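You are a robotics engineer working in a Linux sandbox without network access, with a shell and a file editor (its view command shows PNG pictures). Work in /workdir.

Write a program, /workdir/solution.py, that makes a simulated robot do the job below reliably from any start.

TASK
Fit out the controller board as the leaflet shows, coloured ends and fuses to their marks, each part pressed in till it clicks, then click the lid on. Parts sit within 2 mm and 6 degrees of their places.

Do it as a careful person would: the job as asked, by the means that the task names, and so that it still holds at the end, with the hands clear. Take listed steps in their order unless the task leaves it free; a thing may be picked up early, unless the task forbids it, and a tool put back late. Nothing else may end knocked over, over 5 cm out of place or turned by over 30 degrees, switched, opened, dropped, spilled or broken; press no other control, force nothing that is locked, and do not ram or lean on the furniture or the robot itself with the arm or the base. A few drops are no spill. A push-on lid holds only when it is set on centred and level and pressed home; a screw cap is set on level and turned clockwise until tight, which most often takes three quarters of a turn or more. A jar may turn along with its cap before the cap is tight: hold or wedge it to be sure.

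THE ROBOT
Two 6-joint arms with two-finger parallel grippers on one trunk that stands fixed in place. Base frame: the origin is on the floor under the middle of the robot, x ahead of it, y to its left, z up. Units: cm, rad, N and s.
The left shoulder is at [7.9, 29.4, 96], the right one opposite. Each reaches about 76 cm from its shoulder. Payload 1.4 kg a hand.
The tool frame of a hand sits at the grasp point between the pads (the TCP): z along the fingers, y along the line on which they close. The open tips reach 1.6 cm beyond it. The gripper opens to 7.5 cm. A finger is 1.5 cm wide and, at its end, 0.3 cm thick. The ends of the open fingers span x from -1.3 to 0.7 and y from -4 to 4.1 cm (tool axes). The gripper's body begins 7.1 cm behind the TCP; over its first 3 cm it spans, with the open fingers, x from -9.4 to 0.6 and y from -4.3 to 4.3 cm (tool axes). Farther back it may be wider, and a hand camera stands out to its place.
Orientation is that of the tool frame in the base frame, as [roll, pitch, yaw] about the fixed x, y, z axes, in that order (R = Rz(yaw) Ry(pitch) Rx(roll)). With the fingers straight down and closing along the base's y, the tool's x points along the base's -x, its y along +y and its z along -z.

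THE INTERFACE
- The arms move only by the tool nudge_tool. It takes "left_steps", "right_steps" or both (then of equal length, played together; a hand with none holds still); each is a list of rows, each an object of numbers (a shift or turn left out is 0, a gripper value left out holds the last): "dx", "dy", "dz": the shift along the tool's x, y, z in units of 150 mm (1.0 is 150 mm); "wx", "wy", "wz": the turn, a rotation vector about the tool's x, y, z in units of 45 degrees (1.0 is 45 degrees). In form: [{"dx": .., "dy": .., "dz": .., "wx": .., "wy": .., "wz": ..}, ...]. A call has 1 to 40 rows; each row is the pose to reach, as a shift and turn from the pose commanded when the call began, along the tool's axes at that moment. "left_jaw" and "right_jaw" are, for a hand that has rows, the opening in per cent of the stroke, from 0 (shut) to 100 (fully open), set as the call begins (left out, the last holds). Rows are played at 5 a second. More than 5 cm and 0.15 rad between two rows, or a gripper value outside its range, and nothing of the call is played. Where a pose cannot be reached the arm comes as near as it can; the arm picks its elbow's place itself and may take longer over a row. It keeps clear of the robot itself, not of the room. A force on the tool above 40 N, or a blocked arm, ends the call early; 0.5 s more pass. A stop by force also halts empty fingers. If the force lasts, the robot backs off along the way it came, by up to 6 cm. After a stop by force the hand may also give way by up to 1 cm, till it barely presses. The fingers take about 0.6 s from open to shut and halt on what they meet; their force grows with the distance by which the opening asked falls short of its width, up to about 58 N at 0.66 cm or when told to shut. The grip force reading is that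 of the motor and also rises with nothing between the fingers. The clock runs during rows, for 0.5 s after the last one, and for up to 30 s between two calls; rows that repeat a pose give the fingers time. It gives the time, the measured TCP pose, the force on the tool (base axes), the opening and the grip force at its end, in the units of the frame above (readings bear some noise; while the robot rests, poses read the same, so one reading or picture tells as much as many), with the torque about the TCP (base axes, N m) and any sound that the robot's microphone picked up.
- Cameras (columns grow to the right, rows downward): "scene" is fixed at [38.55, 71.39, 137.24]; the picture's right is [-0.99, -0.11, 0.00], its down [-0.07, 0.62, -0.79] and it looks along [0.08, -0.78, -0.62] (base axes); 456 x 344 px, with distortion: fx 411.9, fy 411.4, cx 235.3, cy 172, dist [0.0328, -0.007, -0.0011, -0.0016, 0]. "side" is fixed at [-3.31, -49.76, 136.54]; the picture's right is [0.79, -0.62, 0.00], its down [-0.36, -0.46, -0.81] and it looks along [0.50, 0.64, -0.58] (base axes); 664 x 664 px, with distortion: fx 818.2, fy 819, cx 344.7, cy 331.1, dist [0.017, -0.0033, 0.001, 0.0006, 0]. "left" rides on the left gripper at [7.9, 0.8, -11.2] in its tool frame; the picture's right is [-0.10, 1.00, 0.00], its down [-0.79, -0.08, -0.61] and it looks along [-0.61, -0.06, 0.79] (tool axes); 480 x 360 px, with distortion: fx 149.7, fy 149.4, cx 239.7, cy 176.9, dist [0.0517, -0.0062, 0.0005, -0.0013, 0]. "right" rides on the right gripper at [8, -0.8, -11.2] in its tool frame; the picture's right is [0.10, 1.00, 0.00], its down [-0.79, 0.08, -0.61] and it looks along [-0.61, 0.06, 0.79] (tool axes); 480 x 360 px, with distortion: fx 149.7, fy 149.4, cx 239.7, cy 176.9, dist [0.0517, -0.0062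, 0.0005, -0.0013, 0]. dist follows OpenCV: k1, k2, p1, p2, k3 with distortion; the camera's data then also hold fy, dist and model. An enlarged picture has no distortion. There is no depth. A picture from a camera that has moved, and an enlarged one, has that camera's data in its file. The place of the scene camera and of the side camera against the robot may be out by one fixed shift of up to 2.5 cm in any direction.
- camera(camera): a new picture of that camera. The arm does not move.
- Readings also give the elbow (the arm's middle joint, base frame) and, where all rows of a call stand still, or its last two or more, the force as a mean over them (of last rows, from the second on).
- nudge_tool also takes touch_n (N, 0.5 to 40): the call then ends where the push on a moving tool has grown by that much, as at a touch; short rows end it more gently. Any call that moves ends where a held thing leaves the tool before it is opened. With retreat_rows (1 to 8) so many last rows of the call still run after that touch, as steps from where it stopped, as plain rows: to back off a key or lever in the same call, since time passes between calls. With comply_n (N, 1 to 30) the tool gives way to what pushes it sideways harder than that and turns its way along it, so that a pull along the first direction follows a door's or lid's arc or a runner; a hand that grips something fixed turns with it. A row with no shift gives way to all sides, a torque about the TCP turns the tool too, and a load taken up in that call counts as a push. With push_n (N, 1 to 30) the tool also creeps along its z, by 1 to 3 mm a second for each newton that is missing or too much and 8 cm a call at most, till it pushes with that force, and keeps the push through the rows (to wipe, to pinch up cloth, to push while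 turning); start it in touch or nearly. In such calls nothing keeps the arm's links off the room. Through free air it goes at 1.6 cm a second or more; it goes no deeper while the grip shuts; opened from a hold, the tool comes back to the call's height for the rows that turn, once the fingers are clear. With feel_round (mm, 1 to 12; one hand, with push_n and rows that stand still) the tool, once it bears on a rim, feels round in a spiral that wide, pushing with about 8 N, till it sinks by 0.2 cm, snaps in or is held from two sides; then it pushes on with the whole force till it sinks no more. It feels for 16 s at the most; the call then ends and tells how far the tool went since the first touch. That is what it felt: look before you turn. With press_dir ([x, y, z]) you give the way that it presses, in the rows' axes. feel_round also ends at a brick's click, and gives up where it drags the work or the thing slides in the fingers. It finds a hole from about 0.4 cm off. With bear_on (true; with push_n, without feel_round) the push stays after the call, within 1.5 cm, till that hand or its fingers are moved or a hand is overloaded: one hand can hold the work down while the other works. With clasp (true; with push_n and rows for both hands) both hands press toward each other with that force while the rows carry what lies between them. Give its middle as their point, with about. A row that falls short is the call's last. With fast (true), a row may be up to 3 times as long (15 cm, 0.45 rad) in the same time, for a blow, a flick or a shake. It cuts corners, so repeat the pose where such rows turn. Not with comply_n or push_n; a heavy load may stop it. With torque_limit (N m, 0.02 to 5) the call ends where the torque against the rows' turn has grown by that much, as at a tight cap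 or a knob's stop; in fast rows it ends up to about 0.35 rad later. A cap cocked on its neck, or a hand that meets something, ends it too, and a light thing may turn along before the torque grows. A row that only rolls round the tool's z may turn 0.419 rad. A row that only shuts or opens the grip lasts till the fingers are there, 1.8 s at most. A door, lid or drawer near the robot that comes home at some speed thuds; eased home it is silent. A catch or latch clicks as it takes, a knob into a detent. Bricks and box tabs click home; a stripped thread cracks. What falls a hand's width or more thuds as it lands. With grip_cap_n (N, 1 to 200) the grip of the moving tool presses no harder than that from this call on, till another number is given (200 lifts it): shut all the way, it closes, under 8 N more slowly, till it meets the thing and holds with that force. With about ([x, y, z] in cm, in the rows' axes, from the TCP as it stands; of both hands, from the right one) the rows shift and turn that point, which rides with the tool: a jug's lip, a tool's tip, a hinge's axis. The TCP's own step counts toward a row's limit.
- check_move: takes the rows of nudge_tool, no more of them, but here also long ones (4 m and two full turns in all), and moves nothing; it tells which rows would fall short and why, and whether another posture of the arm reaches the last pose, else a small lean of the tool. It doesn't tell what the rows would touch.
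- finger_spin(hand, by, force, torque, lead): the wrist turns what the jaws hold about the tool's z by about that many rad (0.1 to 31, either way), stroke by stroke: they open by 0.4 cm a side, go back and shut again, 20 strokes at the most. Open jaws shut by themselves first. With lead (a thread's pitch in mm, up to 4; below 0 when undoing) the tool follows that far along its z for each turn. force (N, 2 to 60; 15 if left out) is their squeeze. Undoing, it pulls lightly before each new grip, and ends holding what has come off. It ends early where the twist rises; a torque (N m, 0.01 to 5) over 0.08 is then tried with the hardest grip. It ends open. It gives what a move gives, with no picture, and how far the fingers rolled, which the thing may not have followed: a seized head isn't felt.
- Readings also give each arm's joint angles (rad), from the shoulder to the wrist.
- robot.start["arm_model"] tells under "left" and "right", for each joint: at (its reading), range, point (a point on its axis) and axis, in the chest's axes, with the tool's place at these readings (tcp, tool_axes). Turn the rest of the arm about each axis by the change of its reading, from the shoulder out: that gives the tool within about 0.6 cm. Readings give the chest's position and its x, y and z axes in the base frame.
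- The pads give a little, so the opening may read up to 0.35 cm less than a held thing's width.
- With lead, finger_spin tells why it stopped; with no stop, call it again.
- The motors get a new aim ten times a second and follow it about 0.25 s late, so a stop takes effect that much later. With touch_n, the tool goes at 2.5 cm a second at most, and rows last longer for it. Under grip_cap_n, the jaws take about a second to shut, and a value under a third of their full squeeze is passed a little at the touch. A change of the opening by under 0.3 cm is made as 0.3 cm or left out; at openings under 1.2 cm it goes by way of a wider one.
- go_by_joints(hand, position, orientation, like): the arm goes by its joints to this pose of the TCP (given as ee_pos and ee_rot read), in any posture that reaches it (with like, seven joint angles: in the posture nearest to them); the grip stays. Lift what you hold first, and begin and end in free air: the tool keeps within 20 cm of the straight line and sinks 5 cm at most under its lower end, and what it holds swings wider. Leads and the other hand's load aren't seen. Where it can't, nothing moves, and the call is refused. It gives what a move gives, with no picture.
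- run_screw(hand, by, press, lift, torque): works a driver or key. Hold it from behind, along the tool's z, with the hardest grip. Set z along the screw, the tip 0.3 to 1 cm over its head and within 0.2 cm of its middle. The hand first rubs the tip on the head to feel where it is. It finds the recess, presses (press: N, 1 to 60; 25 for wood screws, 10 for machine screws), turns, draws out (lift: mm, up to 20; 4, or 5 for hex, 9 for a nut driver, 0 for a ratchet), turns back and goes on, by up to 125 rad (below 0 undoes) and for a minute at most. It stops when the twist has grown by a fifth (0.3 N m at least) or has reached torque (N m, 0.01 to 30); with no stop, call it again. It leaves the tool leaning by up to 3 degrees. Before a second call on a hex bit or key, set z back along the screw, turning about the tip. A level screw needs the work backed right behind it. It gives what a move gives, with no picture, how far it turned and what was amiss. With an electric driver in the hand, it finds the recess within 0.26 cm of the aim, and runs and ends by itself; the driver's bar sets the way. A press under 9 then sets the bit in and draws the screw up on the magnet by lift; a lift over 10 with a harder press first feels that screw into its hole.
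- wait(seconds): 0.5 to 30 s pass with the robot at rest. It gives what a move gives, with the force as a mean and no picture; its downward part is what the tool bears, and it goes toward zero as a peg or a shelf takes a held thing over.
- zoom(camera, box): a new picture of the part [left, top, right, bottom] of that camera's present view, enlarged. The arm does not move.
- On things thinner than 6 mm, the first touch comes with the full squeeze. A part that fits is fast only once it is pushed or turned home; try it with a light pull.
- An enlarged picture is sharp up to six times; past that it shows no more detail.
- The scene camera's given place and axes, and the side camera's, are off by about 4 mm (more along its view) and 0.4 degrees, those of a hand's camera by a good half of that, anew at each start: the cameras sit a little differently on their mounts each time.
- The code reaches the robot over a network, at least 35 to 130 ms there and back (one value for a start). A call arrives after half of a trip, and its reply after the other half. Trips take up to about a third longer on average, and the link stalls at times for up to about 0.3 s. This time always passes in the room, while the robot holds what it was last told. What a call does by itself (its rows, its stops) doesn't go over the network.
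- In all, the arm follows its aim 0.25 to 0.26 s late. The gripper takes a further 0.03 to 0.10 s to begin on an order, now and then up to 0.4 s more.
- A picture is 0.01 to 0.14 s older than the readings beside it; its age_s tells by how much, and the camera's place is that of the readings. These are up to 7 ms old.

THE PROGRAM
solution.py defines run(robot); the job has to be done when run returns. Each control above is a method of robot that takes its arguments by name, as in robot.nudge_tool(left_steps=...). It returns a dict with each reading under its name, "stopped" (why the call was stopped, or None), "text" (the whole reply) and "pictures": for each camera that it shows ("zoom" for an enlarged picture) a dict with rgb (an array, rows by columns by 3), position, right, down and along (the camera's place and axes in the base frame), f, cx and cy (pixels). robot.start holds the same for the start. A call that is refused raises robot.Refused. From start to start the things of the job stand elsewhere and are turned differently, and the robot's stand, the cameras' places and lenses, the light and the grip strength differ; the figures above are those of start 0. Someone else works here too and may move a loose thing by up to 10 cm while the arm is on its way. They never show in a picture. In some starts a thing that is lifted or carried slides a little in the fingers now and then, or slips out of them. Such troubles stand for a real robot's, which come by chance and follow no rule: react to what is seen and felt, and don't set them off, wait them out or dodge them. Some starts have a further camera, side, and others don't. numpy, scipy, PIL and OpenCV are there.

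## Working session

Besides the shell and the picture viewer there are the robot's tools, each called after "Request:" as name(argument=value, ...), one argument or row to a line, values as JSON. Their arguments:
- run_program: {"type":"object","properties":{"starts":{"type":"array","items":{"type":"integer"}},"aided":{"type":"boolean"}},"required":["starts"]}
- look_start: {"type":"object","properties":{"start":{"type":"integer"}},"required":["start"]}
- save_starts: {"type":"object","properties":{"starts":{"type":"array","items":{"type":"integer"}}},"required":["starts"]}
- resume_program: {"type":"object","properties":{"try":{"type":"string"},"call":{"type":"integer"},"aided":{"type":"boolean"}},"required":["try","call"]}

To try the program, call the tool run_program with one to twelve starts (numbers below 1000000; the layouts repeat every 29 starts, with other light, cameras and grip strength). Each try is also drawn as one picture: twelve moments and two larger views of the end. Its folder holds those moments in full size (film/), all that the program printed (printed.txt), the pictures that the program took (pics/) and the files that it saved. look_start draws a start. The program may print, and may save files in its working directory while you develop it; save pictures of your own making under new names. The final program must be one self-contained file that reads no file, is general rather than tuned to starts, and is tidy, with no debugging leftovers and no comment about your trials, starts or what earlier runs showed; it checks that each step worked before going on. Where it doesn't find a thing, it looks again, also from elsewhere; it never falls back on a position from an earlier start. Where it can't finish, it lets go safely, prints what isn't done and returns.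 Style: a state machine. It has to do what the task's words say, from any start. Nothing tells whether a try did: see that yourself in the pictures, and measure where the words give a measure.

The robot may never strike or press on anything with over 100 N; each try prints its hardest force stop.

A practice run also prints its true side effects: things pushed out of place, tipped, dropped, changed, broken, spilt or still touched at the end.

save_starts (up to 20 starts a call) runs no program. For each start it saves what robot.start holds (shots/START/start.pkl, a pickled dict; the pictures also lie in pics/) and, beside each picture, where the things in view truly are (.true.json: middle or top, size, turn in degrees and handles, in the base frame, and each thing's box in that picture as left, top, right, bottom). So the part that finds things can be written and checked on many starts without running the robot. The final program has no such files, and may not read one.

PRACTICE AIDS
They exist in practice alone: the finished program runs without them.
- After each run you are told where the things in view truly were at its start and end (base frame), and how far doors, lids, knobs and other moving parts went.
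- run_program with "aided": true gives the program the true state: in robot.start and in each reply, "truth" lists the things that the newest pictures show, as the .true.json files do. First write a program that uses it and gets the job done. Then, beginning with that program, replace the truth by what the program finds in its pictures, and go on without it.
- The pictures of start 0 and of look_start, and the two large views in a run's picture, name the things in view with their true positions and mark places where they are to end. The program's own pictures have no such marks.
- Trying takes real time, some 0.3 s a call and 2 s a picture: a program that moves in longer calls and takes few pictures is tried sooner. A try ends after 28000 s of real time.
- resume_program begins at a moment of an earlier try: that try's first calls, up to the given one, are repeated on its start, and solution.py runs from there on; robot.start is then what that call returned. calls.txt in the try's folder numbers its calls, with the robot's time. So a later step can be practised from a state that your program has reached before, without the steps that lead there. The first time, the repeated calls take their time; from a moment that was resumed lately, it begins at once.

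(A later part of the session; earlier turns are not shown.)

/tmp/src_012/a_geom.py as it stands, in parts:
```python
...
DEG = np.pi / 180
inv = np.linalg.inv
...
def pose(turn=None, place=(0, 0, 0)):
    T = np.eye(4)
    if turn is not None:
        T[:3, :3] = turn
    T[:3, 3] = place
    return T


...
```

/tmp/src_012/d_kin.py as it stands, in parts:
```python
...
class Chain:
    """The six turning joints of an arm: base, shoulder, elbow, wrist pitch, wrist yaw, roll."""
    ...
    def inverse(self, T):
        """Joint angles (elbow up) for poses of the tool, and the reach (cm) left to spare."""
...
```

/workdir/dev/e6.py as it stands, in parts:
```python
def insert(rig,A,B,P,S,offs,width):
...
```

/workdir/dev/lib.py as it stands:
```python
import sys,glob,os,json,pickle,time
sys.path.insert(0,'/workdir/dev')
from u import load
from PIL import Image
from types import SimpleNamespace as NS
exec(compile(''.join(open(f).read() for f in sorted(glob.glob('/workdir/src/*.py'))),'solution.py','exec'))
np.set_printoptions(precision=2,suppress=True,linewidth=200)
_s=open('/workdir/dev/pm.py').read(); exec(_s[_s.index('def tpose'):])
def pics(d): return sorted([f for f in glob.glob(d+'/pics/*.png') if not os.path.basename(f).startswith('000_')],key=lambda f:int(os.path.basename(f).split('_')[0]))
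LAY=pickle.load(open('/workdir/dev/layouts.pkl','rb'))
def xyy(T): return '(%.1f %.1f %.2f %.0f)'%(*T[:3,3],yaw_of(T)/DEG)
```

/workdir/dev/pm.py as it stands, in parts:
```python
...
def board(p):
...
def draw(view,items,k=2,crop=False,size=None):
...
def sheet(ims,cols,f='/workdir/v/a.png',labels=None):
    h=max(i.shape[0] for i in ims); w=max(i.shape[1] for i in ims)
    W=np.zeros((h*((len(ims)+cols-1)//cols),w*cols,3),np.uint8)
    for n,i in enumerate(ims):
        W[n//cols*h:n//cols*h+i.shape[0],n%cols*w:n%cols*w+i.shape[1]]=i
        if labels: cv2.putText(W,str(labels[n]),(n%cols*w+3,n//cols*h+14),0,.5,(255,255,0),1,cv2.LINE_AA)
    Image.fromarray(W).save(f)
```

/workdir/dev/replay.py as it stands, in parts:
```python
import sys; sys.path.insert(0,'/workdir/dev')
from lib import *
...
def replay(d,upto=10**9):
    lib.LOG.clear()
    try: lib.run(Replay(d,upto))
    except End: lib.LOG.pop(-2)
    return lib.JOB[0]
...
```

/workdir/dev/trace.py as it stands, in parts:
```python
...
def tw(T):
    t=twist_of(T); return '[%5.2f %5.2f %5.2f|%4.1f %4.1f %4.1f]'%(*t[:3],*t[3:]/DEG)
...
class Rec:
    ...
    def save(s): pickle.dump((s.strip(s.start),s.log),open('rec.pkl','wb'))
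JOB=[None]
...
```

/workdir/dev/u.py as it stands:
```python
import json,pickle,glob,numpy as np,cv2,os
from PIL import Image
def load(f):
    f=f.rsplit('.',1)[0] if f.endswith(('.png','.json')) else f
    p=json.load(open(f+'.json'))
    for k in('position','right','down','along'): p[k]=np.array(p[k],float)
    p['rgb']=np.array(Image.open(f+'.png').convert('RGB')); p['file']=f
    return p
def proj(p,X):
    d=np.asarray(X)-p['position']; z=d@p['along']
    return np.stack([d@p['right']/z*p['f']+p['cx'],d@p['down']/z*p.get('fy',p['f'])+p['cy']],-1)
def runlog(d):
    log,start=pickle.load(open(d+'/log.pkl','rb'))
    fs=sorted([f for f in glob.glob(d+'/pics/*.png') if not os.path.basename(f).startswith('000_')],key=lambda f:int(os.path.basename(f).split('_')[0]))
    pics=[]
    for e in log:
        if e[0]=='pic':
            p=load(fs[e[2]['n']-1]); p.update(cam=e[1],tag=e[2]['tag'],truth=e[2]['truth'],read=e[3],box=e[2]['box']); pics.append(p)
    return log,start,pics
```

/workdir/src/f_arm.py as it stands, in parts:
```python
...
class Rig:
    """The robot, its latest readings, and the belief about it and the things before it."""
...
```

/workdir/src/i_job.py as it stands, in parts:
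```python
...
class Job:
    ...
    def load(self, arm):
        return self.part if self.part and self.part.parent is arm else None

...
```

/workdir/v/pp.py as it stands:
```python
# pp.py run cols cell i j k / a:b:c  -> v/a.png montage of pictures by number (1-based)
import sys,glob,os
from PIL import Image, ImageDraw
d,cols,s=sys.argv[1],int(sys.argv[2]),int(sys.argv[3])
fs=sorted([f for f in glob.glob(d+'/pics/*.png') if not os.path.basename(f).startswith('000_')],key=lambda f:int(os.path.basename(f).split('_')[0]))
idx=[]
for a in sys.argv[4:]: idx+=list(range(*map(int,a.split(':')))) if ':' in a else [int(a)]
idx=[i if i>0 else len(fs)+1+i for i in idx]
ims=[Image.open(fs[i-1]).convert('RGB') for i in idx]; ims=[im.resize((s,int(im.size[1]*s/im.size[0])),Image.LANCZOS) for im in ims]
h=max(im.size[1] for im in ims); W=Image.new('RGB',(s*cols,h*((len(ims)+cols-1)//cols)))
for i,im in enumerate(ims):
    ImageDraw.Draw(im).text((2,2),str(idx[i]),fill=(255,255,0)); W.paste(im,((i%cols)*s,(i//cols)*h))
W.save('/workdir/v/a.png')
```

View /workdir/runs/013_start6/film.png

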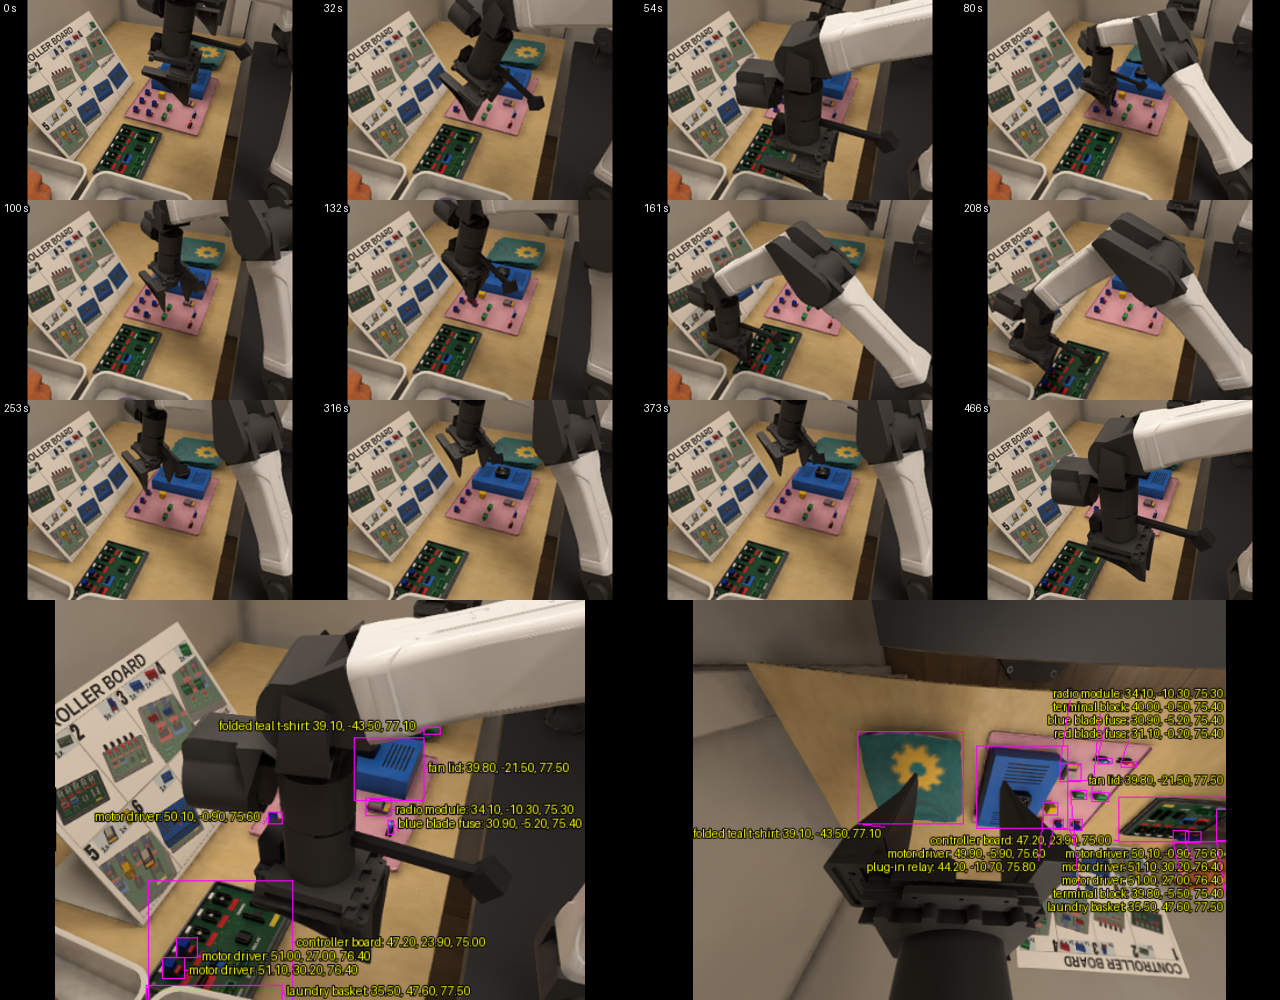

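```bash
cd /workdir && cat > v/fits.py <<'E'
# fits.py run cols size pic... : draws fits of the replay with the run's own or current source
import sys; sys.path.insert(0,'/workdir/dev')
from replay import *
import lib
d,cols,size=sys.argv[1],int(sys.argv[2]),int(sys.argv[3]); want=[int(a) for a in sys.argv[4:]]
ims=[];lab=[]
_m=lib.measure
def measure(view,shape,guess,spread,others,least):
    f=_m(view,shape,guess,spread,others,least); n=lib.JOB[0].rig.robot.npic
    if n in want:
        ims.append(draw(view,[(shape,f.T,others)],2,size=size)); lab.append('%d %.2f/%d'%(n,f.share,f.count))
        print(n,lab[-1],'moved',lib.tw(inv(guess)@f.T),'sd',(np.sqrt(np.diag(spread))/np.r_[1,1,1,DEG,DEG,DEG]).round(2),'f %.0f'%view.f)
    return f
lib.measure=measure
replay(d,max(want))
sheet(ims,cols,labels=lab)
E
python3 v/fits.py runs/013_start6 3 640 2 5 6 14 37 38; sed -n '76,135p' runs/013_start6/trace.txt | cut -c1-140
```

```text
2 2 0.80/97 moved [-0.46 -0.12  0.43|-0.2  0.2  0.0] sd [0.31 0.31 0.3  0.3  0.3  0.3 ] f 508
5 5 0.85/259 moved [ 0.27  0.92 -1.69|-5.4  1.8 -2.3] sd [2.52 3.86 2.06 4.05 2.46 6.38] f 312
6 6 0.76/386 moved [ 0.02  0.20  0.26| 0.6  0.2  0.2] sd [0.11 0.28 0.37 0.27 0.36 0.22] f 498
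14 14 0.73/255 moved [ 1.01 -2.01  0.66| 0.0  0.6  2.4] sd [0.97 1.49 0.35 0.33 0.43 1.84] f 607
37 37 0.78/172 moved [ 0.58  0.26  0.13| 0.1 -0.1 -0.4] sd [0.15 0.17 0.15 0.48 0.35 0.42] f 901
38 38 0.08/22 moved [-0.48  0.17 -0.06| 0.1  0.6  0.4] sd [0.15 0.16 0.14 0.46 0.33 0.35] f 897
    p69 board 0.75/270 motor 0.70/138 off[-0.01  0.05  0.08| 4.1  0.5  1.5] F[-0.  0. -3.] w1.90
  choose #119
== motor driver left head 90 lean 20 cost 0.1 at [45.2 -4.2 74.3] to slot [48.7 17.3]
  approach #119
    p70 motor 0.77/123 tool[-1.29 -0.52  3.26|-1.1  1.3  1.3] F[ 7. -5. -1.] w2.32
  straddle #121
    p71 motor 0.79/179 tool[-0.31 -0.27  1.26|-0.3  0.3 -0.3] F[ 3. -2. -1.] w2.32
    p72 motor 0.73/209 tool[ 0.68  0.80  1.10| 1.9  0.4 -0.5] F[-2.  3.  3.] w2.32
    p73 motor 0.01/3 MISS tool[ 0.74  0.45  0.64| 0.7 -2.5  0.5] F[-1.  1.  4.] w2.32
    p74 motor 0.24/66 MISS tool[-0.15 -0.24  0.04|-0.5  0.5 -0.3] F[-7.  7.  2.] w2.32
    p75 motor 0.22/60 MISS tool[ 0.09  0.10  0.13|-0.0 -0.2  0.2] F[ 2. -2.  0.] w2.32
    p76 motor 0.22/61 MISS tool[ 0.16  0.07  0.08| 0.1 -0.3  0.1] F[ 1. -0.  0.] w2.32
  take #133
    p77 motor 0.70/195 held[-0.06 -0.93 -0.04|-0.3  0.8 -2.1] F[ 5. -4. -1.] w0.99
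  carry #136
    p78 board 0.10/41 MISS
    p80 board 0.81/305
    p81 board 0.75/392
  choose #143
  carry #143
    p82 board 0.73/332
  align #145
    p83 board 0.63/174 motor 0.68/162 off[-0.17  0.05  1.41|-0.0  0.1  0.2] held[-0.06 -0.93 -0.04|-0.3  0.8 -2.1] F[0. 0. 2.] w0.99
    p84 board 0.67/210 motor 0.73/179 off[ 0.06  0.15  0.84|-0.5 -1.1  0.5] held[-0.01 -0.93 -0.07|-0.9 -0.1 -1.5] F[-0.  1.  2.] w0.99
    p85 board 0.72/236 motor 0.79/183 off[ 0.11 -0.00  0.63|-0.4 -0.3 -0.1] held[-0.01 -0.93 -0.07|-0.9 -0.1 -1.5] F[ 7.  0. -2.] w0.99
  press #151
    p86 board 0.72/237 motor 0.74/165 off[ 0.04 -0.02  0.22|-0.3 -0.1 -0.2] held[-0.01 -0.93 -0.07|-0.9 -0.1 -1.5] F[-2.  1.  2.] w0.99
    p87 board 0.73/243 motor 0.76/165 off[ 0.04 -0.01  0.08|-0.3 -0.1 -0.3] held[-0.01 -0.93 -0.07|-0.9 -0.1 -1.5] F[-4.  0.  5.] w0.99
    p88 board 0.73/244 motor 0.76/161 off[ 0.04 -0.00  0.06|-0.3  0.0 -0.3] held[-0.01 -0.93 -0.07|-0.9 -0.1 -1.5] F[ 2. -0. 11.] w0.99
    ! 158 heard: snap
    p89 board 0.72/257 motor 0.75/150 off[ 0.00  0.02 -0.08|-0.1  0.0 -0.4] held[-0.01 -0.93 -0.07|-0.9 -0.1 -1.5] F[-7.  0. 13.] w0.99
  release #159
  inspect #162
    p90 board 0.76/344 motor 0.63/146 off[-0.00 -0.05 -0.00|-1.0  0.0  0.3] F[ 1. -0. -3.] w1.86
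  choose #163
== motor driver left head 90 lean 20 cost 0.1 at [50.1  0.8 74.2] to slot [49.8 22.2]
  approach #163
    p91 motor 0.13/25 MISS tool[-0.55 -0.81  3.16|-1.5  0.9  0.2] F[ 1. -0. -1.] w2.28
  forget #165
  search #165
    p94 motor 0.67/39 tool[-4.18 -6.80 19.20|-1.2  0.6 -33.3] F[-0.  1. -2.] w7.49
  choose #169
== motor driver left head 90 lean 20 cost 0.1 at [49.5  0.4 74.2] to slot [49.8 22.2]
  approach #169
    p95 motor 0.24/50 MISS tool[ 0.04 -0.12  3.52|-0.3 -0.1  0.1] F[ 2. -1. -2.] w2.28
  forget #171
  search #171
    p100 motor 0.09/3 MISS tool[-20.63 15.51 19.87|-0.5  1.3 -124.5] F[-6.  5. -3.] w7.49
    p117 motor 0.21/6 MISS tool[-27.34 19.29 19.87|-0.5  1.2 -124.5] F[-6.  5. -3.] w7.49
    p120 motor 0.24/10 MISS tool[20.69 -14.81 19.86|-1.0 -0.4 55.5] F[-6.  5. -3.] w7.49
    p123 motor 0.79/44 tool[-33.47 -25.87 19.79|-20.2 -0.0 -0.4] F[2. 1. 1.] w7.49
  choose #202
== motor driver left head 90 lean 20 cost 0.1 at [49.7  0.5 74.2] to slot [49.8 22.2]
  approach #202
    p124 motor 0.01/2 MISS tool[ 0.61  0.93  4.59| 2.2 -1.6  0.1] F[ 1. -0. -1.] w2.32
  forget #205
  search #205
    p130 motor 0.18/6 MISS tool[-21.07 15.86 19.62|-1.4  2.6 -124.3] F[-3.  2. -2.] w7.49
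    p147 motor 0.29/8 MISS tool[-27.78 19.77 19.68|-1.4  2.5 -124.4] F[-3.  2. -2.] w7.49
    p148 motor 0.36/12 MISS tool[-21.07 15.83 19.68|-1.4  2.5 -124.4] F[-3.  2. -2.] w7.49
```

View /workdir/v/a.png

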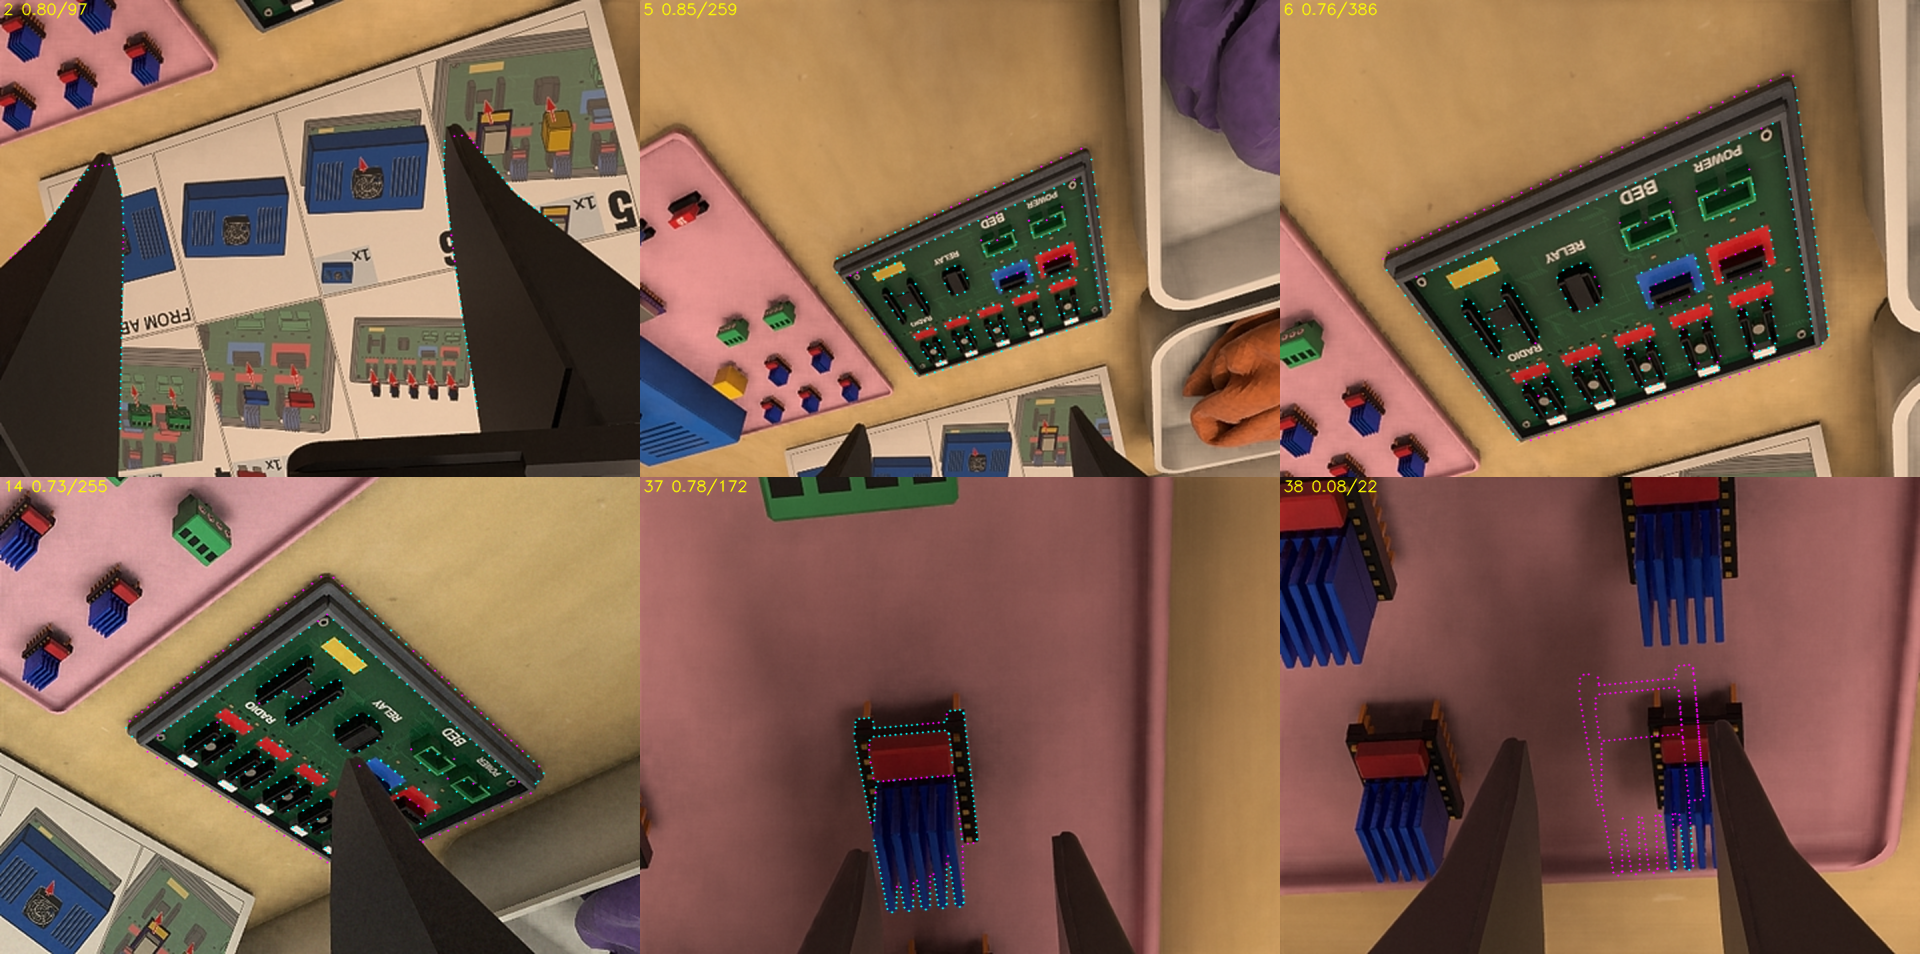

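```bash
cd /workdir && python3 v/t23.py runs/013_start6 52 70 | grep move; grep -n '!' runs/013_start6/trace.txt | grep -v "far: .$" | cut -c1-260; grep -n "^==" runs/013_start6/trace.txt | tail -6; ls runs/013_start6/film | head -30; python3 - <<'E'
from PIL import Image
import glob
fs=sorted(glob.glob('/workdir/runs/013_start6/film/*.png'))
ims=[Image.open(f).convert('RGB') for f in fs[2:8]]; print([i.size for i in ims])
W=Image.new('RGB',(640*3,483*2))
for i,im in enumerate(ims): W.paste(im.resize((640,483),Image.LANCZOS),(i%3*640,i//3*483))
W.save('/workdir/v/a.png')
E
```

```text
52 79.5 move 18 cmd [46.097  1.299 80.464] read-cmd [-0.077 -0.129  0.166] [-0.37  0.3  -0.66] [0.602 1.216 0.602 1.276 1.635 0.529]
54 81.8 move 7 cmd [46.64   0.443 78.858] read-cmd [-0.02  -0.073  0.272] [-0.56 -0.03  0.02] [0.609 1.302 0.49  1.292 1.642 0.529]
56 83.5 move 5 cmd [46.757 -0.293 77.763] read-cmd [-0.247  0.333 -0.143] [0.71 0.4  0.11] [0.616 1.403 0.349 1.349 1.639 0.527]
58 85.1 move 4 cmd [47.266 -0.32  77.461] read-cmd [-0.066  0.07   0.039] [-0.02 -0.12 -0.2 ] [0.613 1.37  0.415 1.279 1.641 0.529]
60 86.7 move 4 cmd [47.346  0.183 77.547] read-cmd [-0.196  0.037 -0.087] [-0.02  0.37 -0.62] [0.606 1.4   0.361 1.326 1.642 0.545]
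62 88.2 move 4 cmd [47.341  0.476 77.186] read-cmd [ 0.469 -0.796  0.874] [-2.57 -1.53  0.57] [0.606 1.353 0.429 1.258 1.637 0.524]
64 89.6 move 3 cmd [47.308  0.417 77.181] read-cmd [-0.168  0.023 -0.091] [-0.09  0.44 -0.56] [0.606 1.431 0.312 1.351 1.649 0.524]
66 92.0 move 7 cmd [47.308  0.417 77.181] read-cmd [-0.108  0.013 -0.031] [-0.22  0.22 -0.57] [0.606 1.421 0.332 1.339 1.649 0.524]
67 93.5 move 4 cmd [47.308  0.417 77.181] read-cmd [-0.238  0.023 -0.101] [-0.1   0.32 -0.56] [0.606 1.395 0.386 1.312 1.651 0.524]
68 95.5 move 7 cmd [46.879  0.586 80.899] read-cmd [-0.089 -0.006 -0.329] [ 0.08  0.13 -0.13] [0.607 1.339 0.361 1.388 1.649 0.522]
69 99.9 move 17 cmd [39.77   4.683 95.801] read-cmd [ 0.12   0.187 -0.011] [ 0.06 -0.15  0.68] [ 0.634  0.559  1.18   1.18   1.539 -0.079]
72:    ! 114 heard: snap
105:    ! 158 heard: snap
140:    ! 238 stops so far: 1 / stopped in row 33 (left hand): the arm was blocked; the commanded pose is now the measured one
176:    ! 306 stops so far: 2 / stopped in row 33 (left hand): the arm was blocked; the commanded pose is now the measured one
128:== motor driver left head 90 lean 20 cost 0.1 at [49.7  0.5 74.2] to slot [49.8 22.2]
138:== motor driver left head 90 lean 20 cost 0.1 at [49.6  0.6 74.2] to slot [49.8 22.2]
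144:== motor driver left head 90 lean 20 cost 0.1 at [49.6  0.6 74.2] to slot [49.8 22.2]
157:== motor driver left head 90 lean 20 cost 0.1 at [49.5  0.7 74.2] to slot [49.8 22.2]
173:== motor driver left head 90 lean 20 cost 0.1 at [49.6  0.6 74.2] to slot [49.8 22.2]
180:== motor driver left head 90 lean 20 cost 0.1 at [49.6  0.6 74.2] to slot [49.8 22.2]
00_0s.png
01_32s.png
02_54s.png
03_80s.png
04_100s.png
05_132s.png
06_161s.png
07_208s.png
08_253s.png
09_316s.png
10_373s.png
11_466s.png
[(640, 400), (640, 400), (640, 400), (640, 400), (640, 400), (640, 400)]
```

View /workdir/v/a.png

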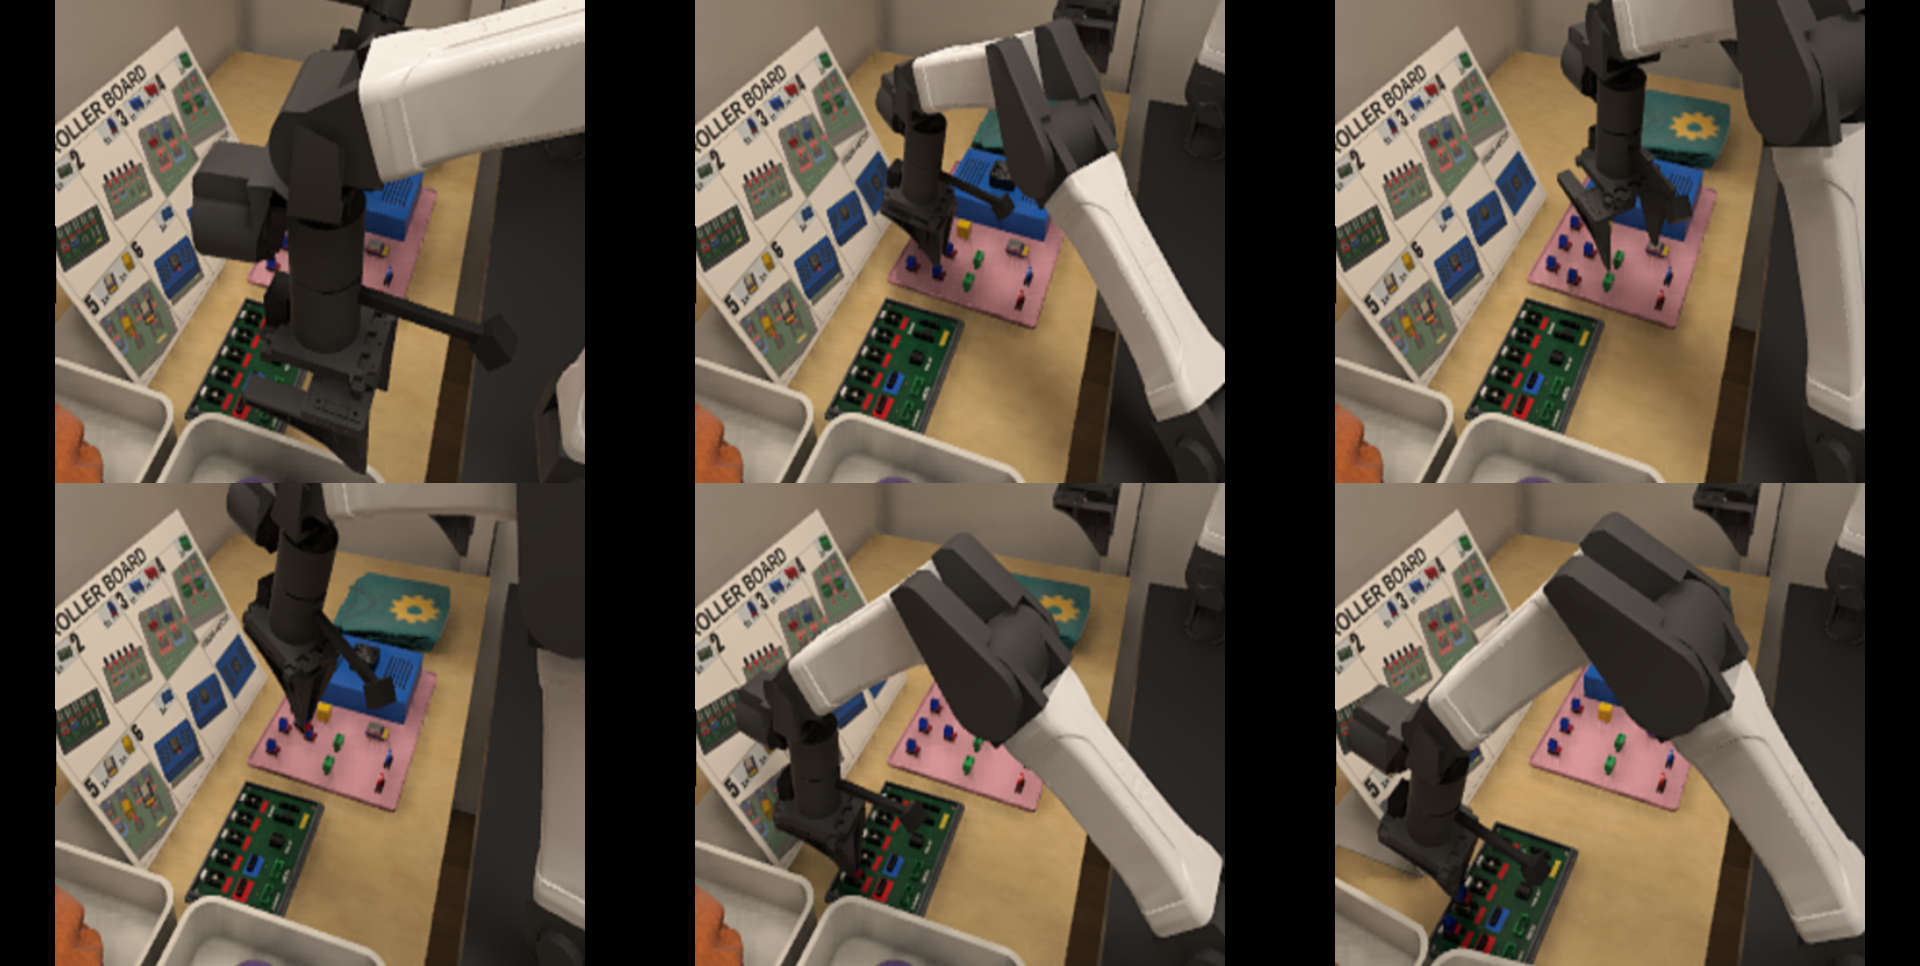

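```bash
cd /workdir && cat > v/t26.py <<'E'
import sys; sys.path.insert(0,'/workdir/dev')
from lib import *
np.set_printoptions(precision=3)
for d in sorted(glob.glob('runs/013_*')):
    start,calls=pickle.load(open(d+'/rec.pkl','rb')); c=Chain(start,'left')
    print(d,start['chest position'],np.array(start['chest axes'])[0],c.base,abs(c.links))
M=pickle.load(open('/tmp/moves.pkl','rb'))
start,calls=pickle.load(open('runs/013_start6/rec.pkl','rb')); c=Chain(start,'left'); print(c.range)
for m in M:
    if 'start6' in m['run'] and (52<=m['i']<70 or 76<m['i']<96 or 118<m['i']<138 or m['i'] in(163,169,202,237)): print(m['i'],m['state'],m['n'],m['qj'][:4],m['q'][:4],m['c'][:4],'spare %.1f'%c.inverse(m['T'])[1],m['F'])
E
python3 v/t26.py
```

```text
runs/013_start0 [0.01, -0.01, 96.0] [1. 0. 0.] [ 6.01 29.99 91.91] [26.4   25.225  7.396]
runs/013_start1 [-0.01, -0.0, 95.98] [1. 0. 0.] [ 5.99 30.   91.89] [26.405 25.22   7.408]
runs/013_start10 [-0.01, -0.0, 95.99] [1. 0. 0.] [ 5.99 30.   91.9 ] [26.396 25.224  7.403]
runs/013_start11 [-0.02, 0.01, 96.01] [1. 0. 0.] [ 5.98 30.01 91.92] [26.399 25.225  7.397]
runs/013_start14 [-0.01, 0.01, 96.0] [1. 0. 0.] [ 5.99 30.01 91.91] [26.395 25.223  7.405]
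runs/013_start15 [-0.01, 0.01, 96.0] [1. 0. 0.] [ 5.99 30.01 91.91] [26.403 25.221  7.399]
runs/013_start2 [-0.0, 0.01, 96.0] [1. 0. 0.] [ 6.   30.01 91.91] [26.399 25.222  7.399]
runs/013_start4 [-0.01, 0.01, 96.02] [1. 0. 0.] [ 5.99 30.01 91.93] [26.401 25.225  7.399]
runs/013_start6 [0.0, -0.01, 95.98] [1. 0. 0.] [ 6.   29.99 91.89] [26.403 25.226  7.4  ]
runs/013_start7 [-0.0, -0.01, 95.99] [1. 0. 0.] [ 6.   29.99 91.9 ] [26.402 25.233  7.4  ]
runs/013_start8 [0.01, 0.0, 96.01] [1. 0. 0.] [ 6.01 30.   91.92] [26.394 25.228  7.401]
runs/013_start9 [0.01, 0.01, 96.01] [1. 0. 0.] [ 6.01 30.01 91.92] [26.397 25.219  7.406]
[[-2.583  3.019]
 [-1.536  2.059]
 [ 0.035  3.054]
 [-1.536  1.536]
 [ 0.035  3.107]
 [-2.059  2.059]]
52 approach 18 [0.602 1.216 0.602 1.276] [0.601 1.217 0.602 1.277] [0.601 1.214 0.614 1.268] spare 0.9 [1.5, -1.6, 0.6]
54 straddle 7 [0.609 1.302 0.49  1.292] [0.61  1.304 0.487 1.294] [0.611 1.323 0.459 1.309] spare 0.3 [1.1, 0.1, 2.0]
56 straddle 5 [0.616 1.403 0.349 1.349] [0.616 1.393 0.368 1.34 ] [0.616 1.442 0.261 1.384] spare 0.0 [5.3, -3.8, -2.3]
58 straddle 4 [0.613 1.37  0.415 1.279] [0.613 1.368 0.419 1.279] [0.613 1.405 0.346 1.317] spare 0.1 [-6.3, 3.5, 1.7]
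60 straddle 4 [0.606 1.4   0.361 1.326] [0.605 1.406 0.346 1.335] [0.604 1.438 0.277 1.368] spare 0.0 [3.9, -3.9, -1.8]
62 straddle 4 [0.606 1.353 0.429 1.258] [0.606 1.355 0.423 1.263] [0.606 1.45  0.268 1.37 ] spare 0.0 [-4.2, 2.7, 10.4]
64 straddle 3 [0.606 1.431 0.312 1.351] [0.605 1.431 0.311 1.352] [0.605 1.45  0.268 1.372] spare 0.0 [2.4, -2.1, -1.3]
66 take 7 [0.606 1.421 0.332 1.339] [0.605 1.41  0.35  1.329] [0.605 1.45  0.268 1.372] spare 0.0 [-1.7, 1.6, -0.4]
67 take 4 [0.606 1.395 0.386 1.312] [0.606 1.396 0.383 1.314] [0.605 1.45  0.268 1.372] spare 0.0 [-1.6, 0.7, -1.6]
68 take 7 [0.607 1.339 0.361 1.388] [0.607 1.346 0.344 1.397] [0.606 1.374 0.274 1.437] spare 0.0 [1.9, -1.0, -1.6]
69 search 17 [0.634 0.559 1.18  1.18 ] [0.634 0.558 1.18  1.18 ] [0.638 0.561 1.176 1.184] spare 5.5 [-4.2, 3.7, -2.3]
77 approach 17 [0.592 1.25  0.539 1.311] [0.592 1.248 0.541 1.312] [0.589 1.268 0.495 1.337] spare 0.4 [7.4, -5.3, -2.4]
79 straddle 7 [0.59  1.241 0.623 1.225] [0.59  1.239 0.625 1.224] [0.589 1.246 0.617 1.222] spare 0.9 [-8.2, 5.5, 0.8]
81 straddle 6 [0.593 1.258 0.635 1.189] [0.593 1.258 0.634 1.191] [0.592 1.265 0.632 1.185] spare 1.0 [-3.9, 2.2, 2.2]
83 straddle 3 [0.592 1.264 0.63  1.192] [0.591 1.264 0.63  1.193] [0.591 1.291 0.591 1.215] spare 0.8 [-3.8, 2.4, 1.0]
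85 straddle 3 [0.59  1.281 0.597 1.208] [0.59  1.281 0.597 1.209] [0.589 1.301 0.57  1.229] spare 0.7 [-5.8, 4.0, 1.6]
87 straddle 3 [0.588 1.312 0.532 1.243] [0.588 1.309 0.538 1.239] [0.588 1.313 0.545 1.242] spare 0.6 [-0.8, 0.6, 2.2]
89 straddle 4 [0.59  1.325 0.518 1.241] [0.589 1.319 0.529 1.235] [0.589 1.325 0.522 1.233] spare 0.5 [-4.9, 2.2, 0.4]
91 take 7 [0.588 1.314 0.541 1.222] [0.588 1.312 0.543 1.221] [0.589 1.325 0.522 1.233] spare 0.5 [0.1, -0.4, 1.5]
92 take 5 [0.588 1.325 0.447 1.302] [0.588 1.322 0.452 1.3  ] [0.588 1.304 0.485 1.287] spare 0.4 [6.2, -4.9, -1.0]
94 carry 15 [0.347 0.993 0.984 1.08 ] [0.348 0.99  0.986 1.081] [0.35  1.001 0.992 1.07 ] spare 3.6 [-5.6, 1.8, 7.8]
119 approach 23 [0.714 1.265 0.504 1.22 ] [0.714 1.262 0.509 1.217] [0.714 1.27  0.482 1.224] spare 0.4 [6.5, -5.7, -1.5]
121 straddle 8 [0.724 1.342 0.426 1.192] [0.724 1.341 0.428 1.192] [0.725 1.34  0.426 1.183] spare 0.2 [3.8, -3.7, -0.2]
123 straddle 5 [0.724 1.415 0.298 1.225] [0.725 1.413 0.301 1.223] [0.726 1.444 0.258 1.266] spare 0.0 [-1.6, 1.7, 3.7]
125 straddle 3 [0.714 1.286 0.576 1.061] [0.714 1.285 0.58  1.059] [0.714 1.31  0.546 1.094] spare 0.6 [-3.3, 2.2, 1.4]
127 straddle 4 [0.719 1.309 0.55  1.112] [0.719 1.302 0.563 1.103] [0.719 1.32  0.537 1.114] spare 0.6 [-7.0, 6.7, 0.8]
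129 straddle 4 [0.717 1.316 0.532 1.108] [0.717 1.315 0.535 1.109] [0.717 1.311 0.546 1.093] spare 0.6 [2.6, -1.8, 1.2]
131 straddle 3 [0.719 1.307 0.555 1.093] [0.718 1.304 0.559 1.091] [0.719 1.31  0.546 1.093] spare 0.6 [-2.0, 2.3, -0.3]
133 take 7 [0.719 1.304 0.56  1.089] [0.718 1.303 0.562 1.09 ] [0.719 1.31  0.546 1.093] spare 0.6 [-1.7, 1.7, -0.1]
134 take 4 [0.717 1.299 0.504 1.15 ] [0.718 1.298 0.504 1.152] [0.718 1.291 0.51  1.154] spare 0.5 [4.8, -3.6, -1.0]
136 carry 19 [0.298 0.812 1.361 0.712] [0.298 0.811 1.362 0.712] [0.295 0.805 1.361 0.716] spare 7.9 [-1.0, 0.2, -1.6]
163 approach 22 [0.588 1.367 0.309 1.288] [0.588 1.358 0.324 1.281] [0.59  1.39  0.244 1.305] spare 0.0 [4.0, -2.8, -1.8]
169 approach 17 [0.6   1.365 0.3   1.278] [0.601 1.363 0.302 1.277] [0.601 1.393 0.24  1.293] spare -0.0 [3.4, -2.1, -2.4]
202 approach 27 [-0.19  -0.082  1.95   1.321] [-0.189 -0.083  1.95   1.321] [-0.191 -0.085  1.952  1.327] spare -20.0 [3.6, 1.3, 0.6]
237 approach 33 [0.597 1.368 0.311 1.281] [0.597 1.403 0.24  1.319] [0.597 1.367 0.293 1.266] spare 0.0 [3.0, -1.3, -2.8]
```

```bash
cd /workdir && cat > v/t27.py <<'E'
import sys; sys.path.insert(0,'/workdir/dev')
from replay import *
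import lib
_o=lib.Rig.observe
want=[int(a) for a in sys.argv[2:]]
def o(self,arm,*a,**k):
    f=_o(self,arm,*a,**k)
    if self.robot.npic in want: print(self.robot.npic,arm.side,arm.errors[:3],arm.errors[3:9]/DEG,arm.errors[9:]/DEG,'table %.2f'%lib.JOB[0].scene.level,lib.tw(inv(arm.given_mount)@arm.camera.local),'tool',arm.pose[:3,3],xyy(lib.JOB[0].scene.board.pose))
    return f
lib.Rig.observe=o
replay(sys.argv[1],max(want))
E
python3 v/t27.py runs/013_start6 5 6 16 36 37 42 56 58; python3 v/t23.py runs/013_start6 91 96 | grep move;  python3 v/t23.py runs/013_start6 133 138 | grep move; python3 v/pp.py runs/013_start6 3 600 58 77 78
```

```text
5 left [-2.46  0.26 -0.01] [-0.07 -0.81 -0.24 -4.53  0.45  0.27] [-0.   -0.02 -0.01 -0.03  0.01  0.01] table 74.02 [ 0.10 -0.16 -0.62|-0.2 -0.1 -0.1] tool [34.41 18.38 97.45] (45.3 15.7 74.02 -92)
6 left [-1.54  1.71 -0.16] [-0.07 -2.38 -0.83 -1.5   0.87  2.04] [-0.   -0.04 -0.    0.05  0.01  0.05] table 74.72 [ 0.09 -0.19 -0.65|-0.4 -0.0 -0.1] tool [34.3  20.2  98.16] (45.2 17.8 74.72 -90)
16 left [-2.64  1.1  -0.26] [ 0.23 -1.49 -0.93 -2.52  1.66  3.97] [ 0.04 -0.   -0.02 -0.15 -0.01  0.06] table 74.30 [ 0.08 -0.19 -0.65|-0.4 -0.0 -0.1] tool [34.33  2.04 96.79] (44.5 17.3 74.30 -88)
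36 left [-3.22  1.2  -0.07] [ 0.01  0.03 -1.27 -3.61  1.67  3.82] [-0.02  0.13  0.07 -0.   -0.03  0.01] table 74.07 [ 0.08 -0.19 -0.65|-0.3 -0.0 -0.1] tool [44.72  1.31 80.74] (44.5 17.2 74.07 -88)
37 left [-3.44  1.31 -0.  ] [-0.13  0.44 -1.55 -3.8   1.67  3.71] [-0.17  0.13  0.1   0.23  0.09  0.07] table 73.99 [ 0.09 -0.19 -0.66|-0.4 -0.1 -0.1] tool [45.26  0.87 79.08] (44.5 17.3 73.99 -88)
42 left [-3.45  1.28  0.06] [ 0.01  0.21 -1.09 -4.45  1.65  3.88] [ 0.23 -0.4  -0.28 -0.72 -0.24  0.2 ] table 73.91 [ 0.11 -0.19 -0.66|-0.3 -0.1 -0.1] tool [46.09 -0.03 77.72] (44.5 17.2 73.91 -88)
56 left [-3.68  1.35  0.18] [-0.02  0.54 -0.84 -5.32  1.88  4.07] [-0.08  0.15  0.17  0.53 -0.1  -0.02] table 73.74 [ 0.13 -0.20 -0.66|-0.4 -0.2 -0.1] tool [45.68  1.5  76.97] (44.4 17.3 73.75 -88)
58 left [-3.69  1.36  0.18] [-0.02  0.53 -0.83 -5.42  1.87  4.  ] [-0.01  0.02  0.02  0.07 -0.01 -0.  ] table 73.75 [ 0.10 -0.18 -0.68|-0.3 -0.1 -0.1] tool [48.58 14.15 81.75] (44.4 17.3 73.75 -88)
91 122.1 move 7 cmd [47.38   1.227 77.133] read-cmd [ 0.01  -0.077  0.167] [-0.46 -0.1   0.12] [0.588 1.314 0.541 1.222 1.632 0.485]
92 123.7 move 5 cmd [47.335  1.186 79.165] read-cmd [ 0.135 -0.096 -0.105] [-0.15 -0.04  0.05] [0.588 1.325 0.447 1.302 1.63  0.485]
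94 127.5 move 15 cmd [49.69 13.34 81.32] read-cmd [0.09 0.07 0.64] [-0.03 -0.34  0.22] [0.347 0.993 0.984 1.08  1.613 0.312]
133 185.5 move 7 cmd [46.869 -4.996 77.204] read-cmd [-0.179  0.056 -0.044] [-0.18  0.47  0.45] [0.719 1.304 0.56  1.089 1.751 0.618]
134 186.8 move 4 cmd [46.639 -4.895 79.034] read-cmd [ 0.081 -0.075 -0.154] [-0.15 -0.09  0.14] [0.717 1.299 0.504 1.15  1.751 0.618]
136 191.5 move 19 cmd [50.739 16.36  81.147] read-cmd [-0.079 -0.3   -0.267] [-0.55  0.24  0.43] [0.298 0.812 1.361 0.712 1.632 0.286]
```

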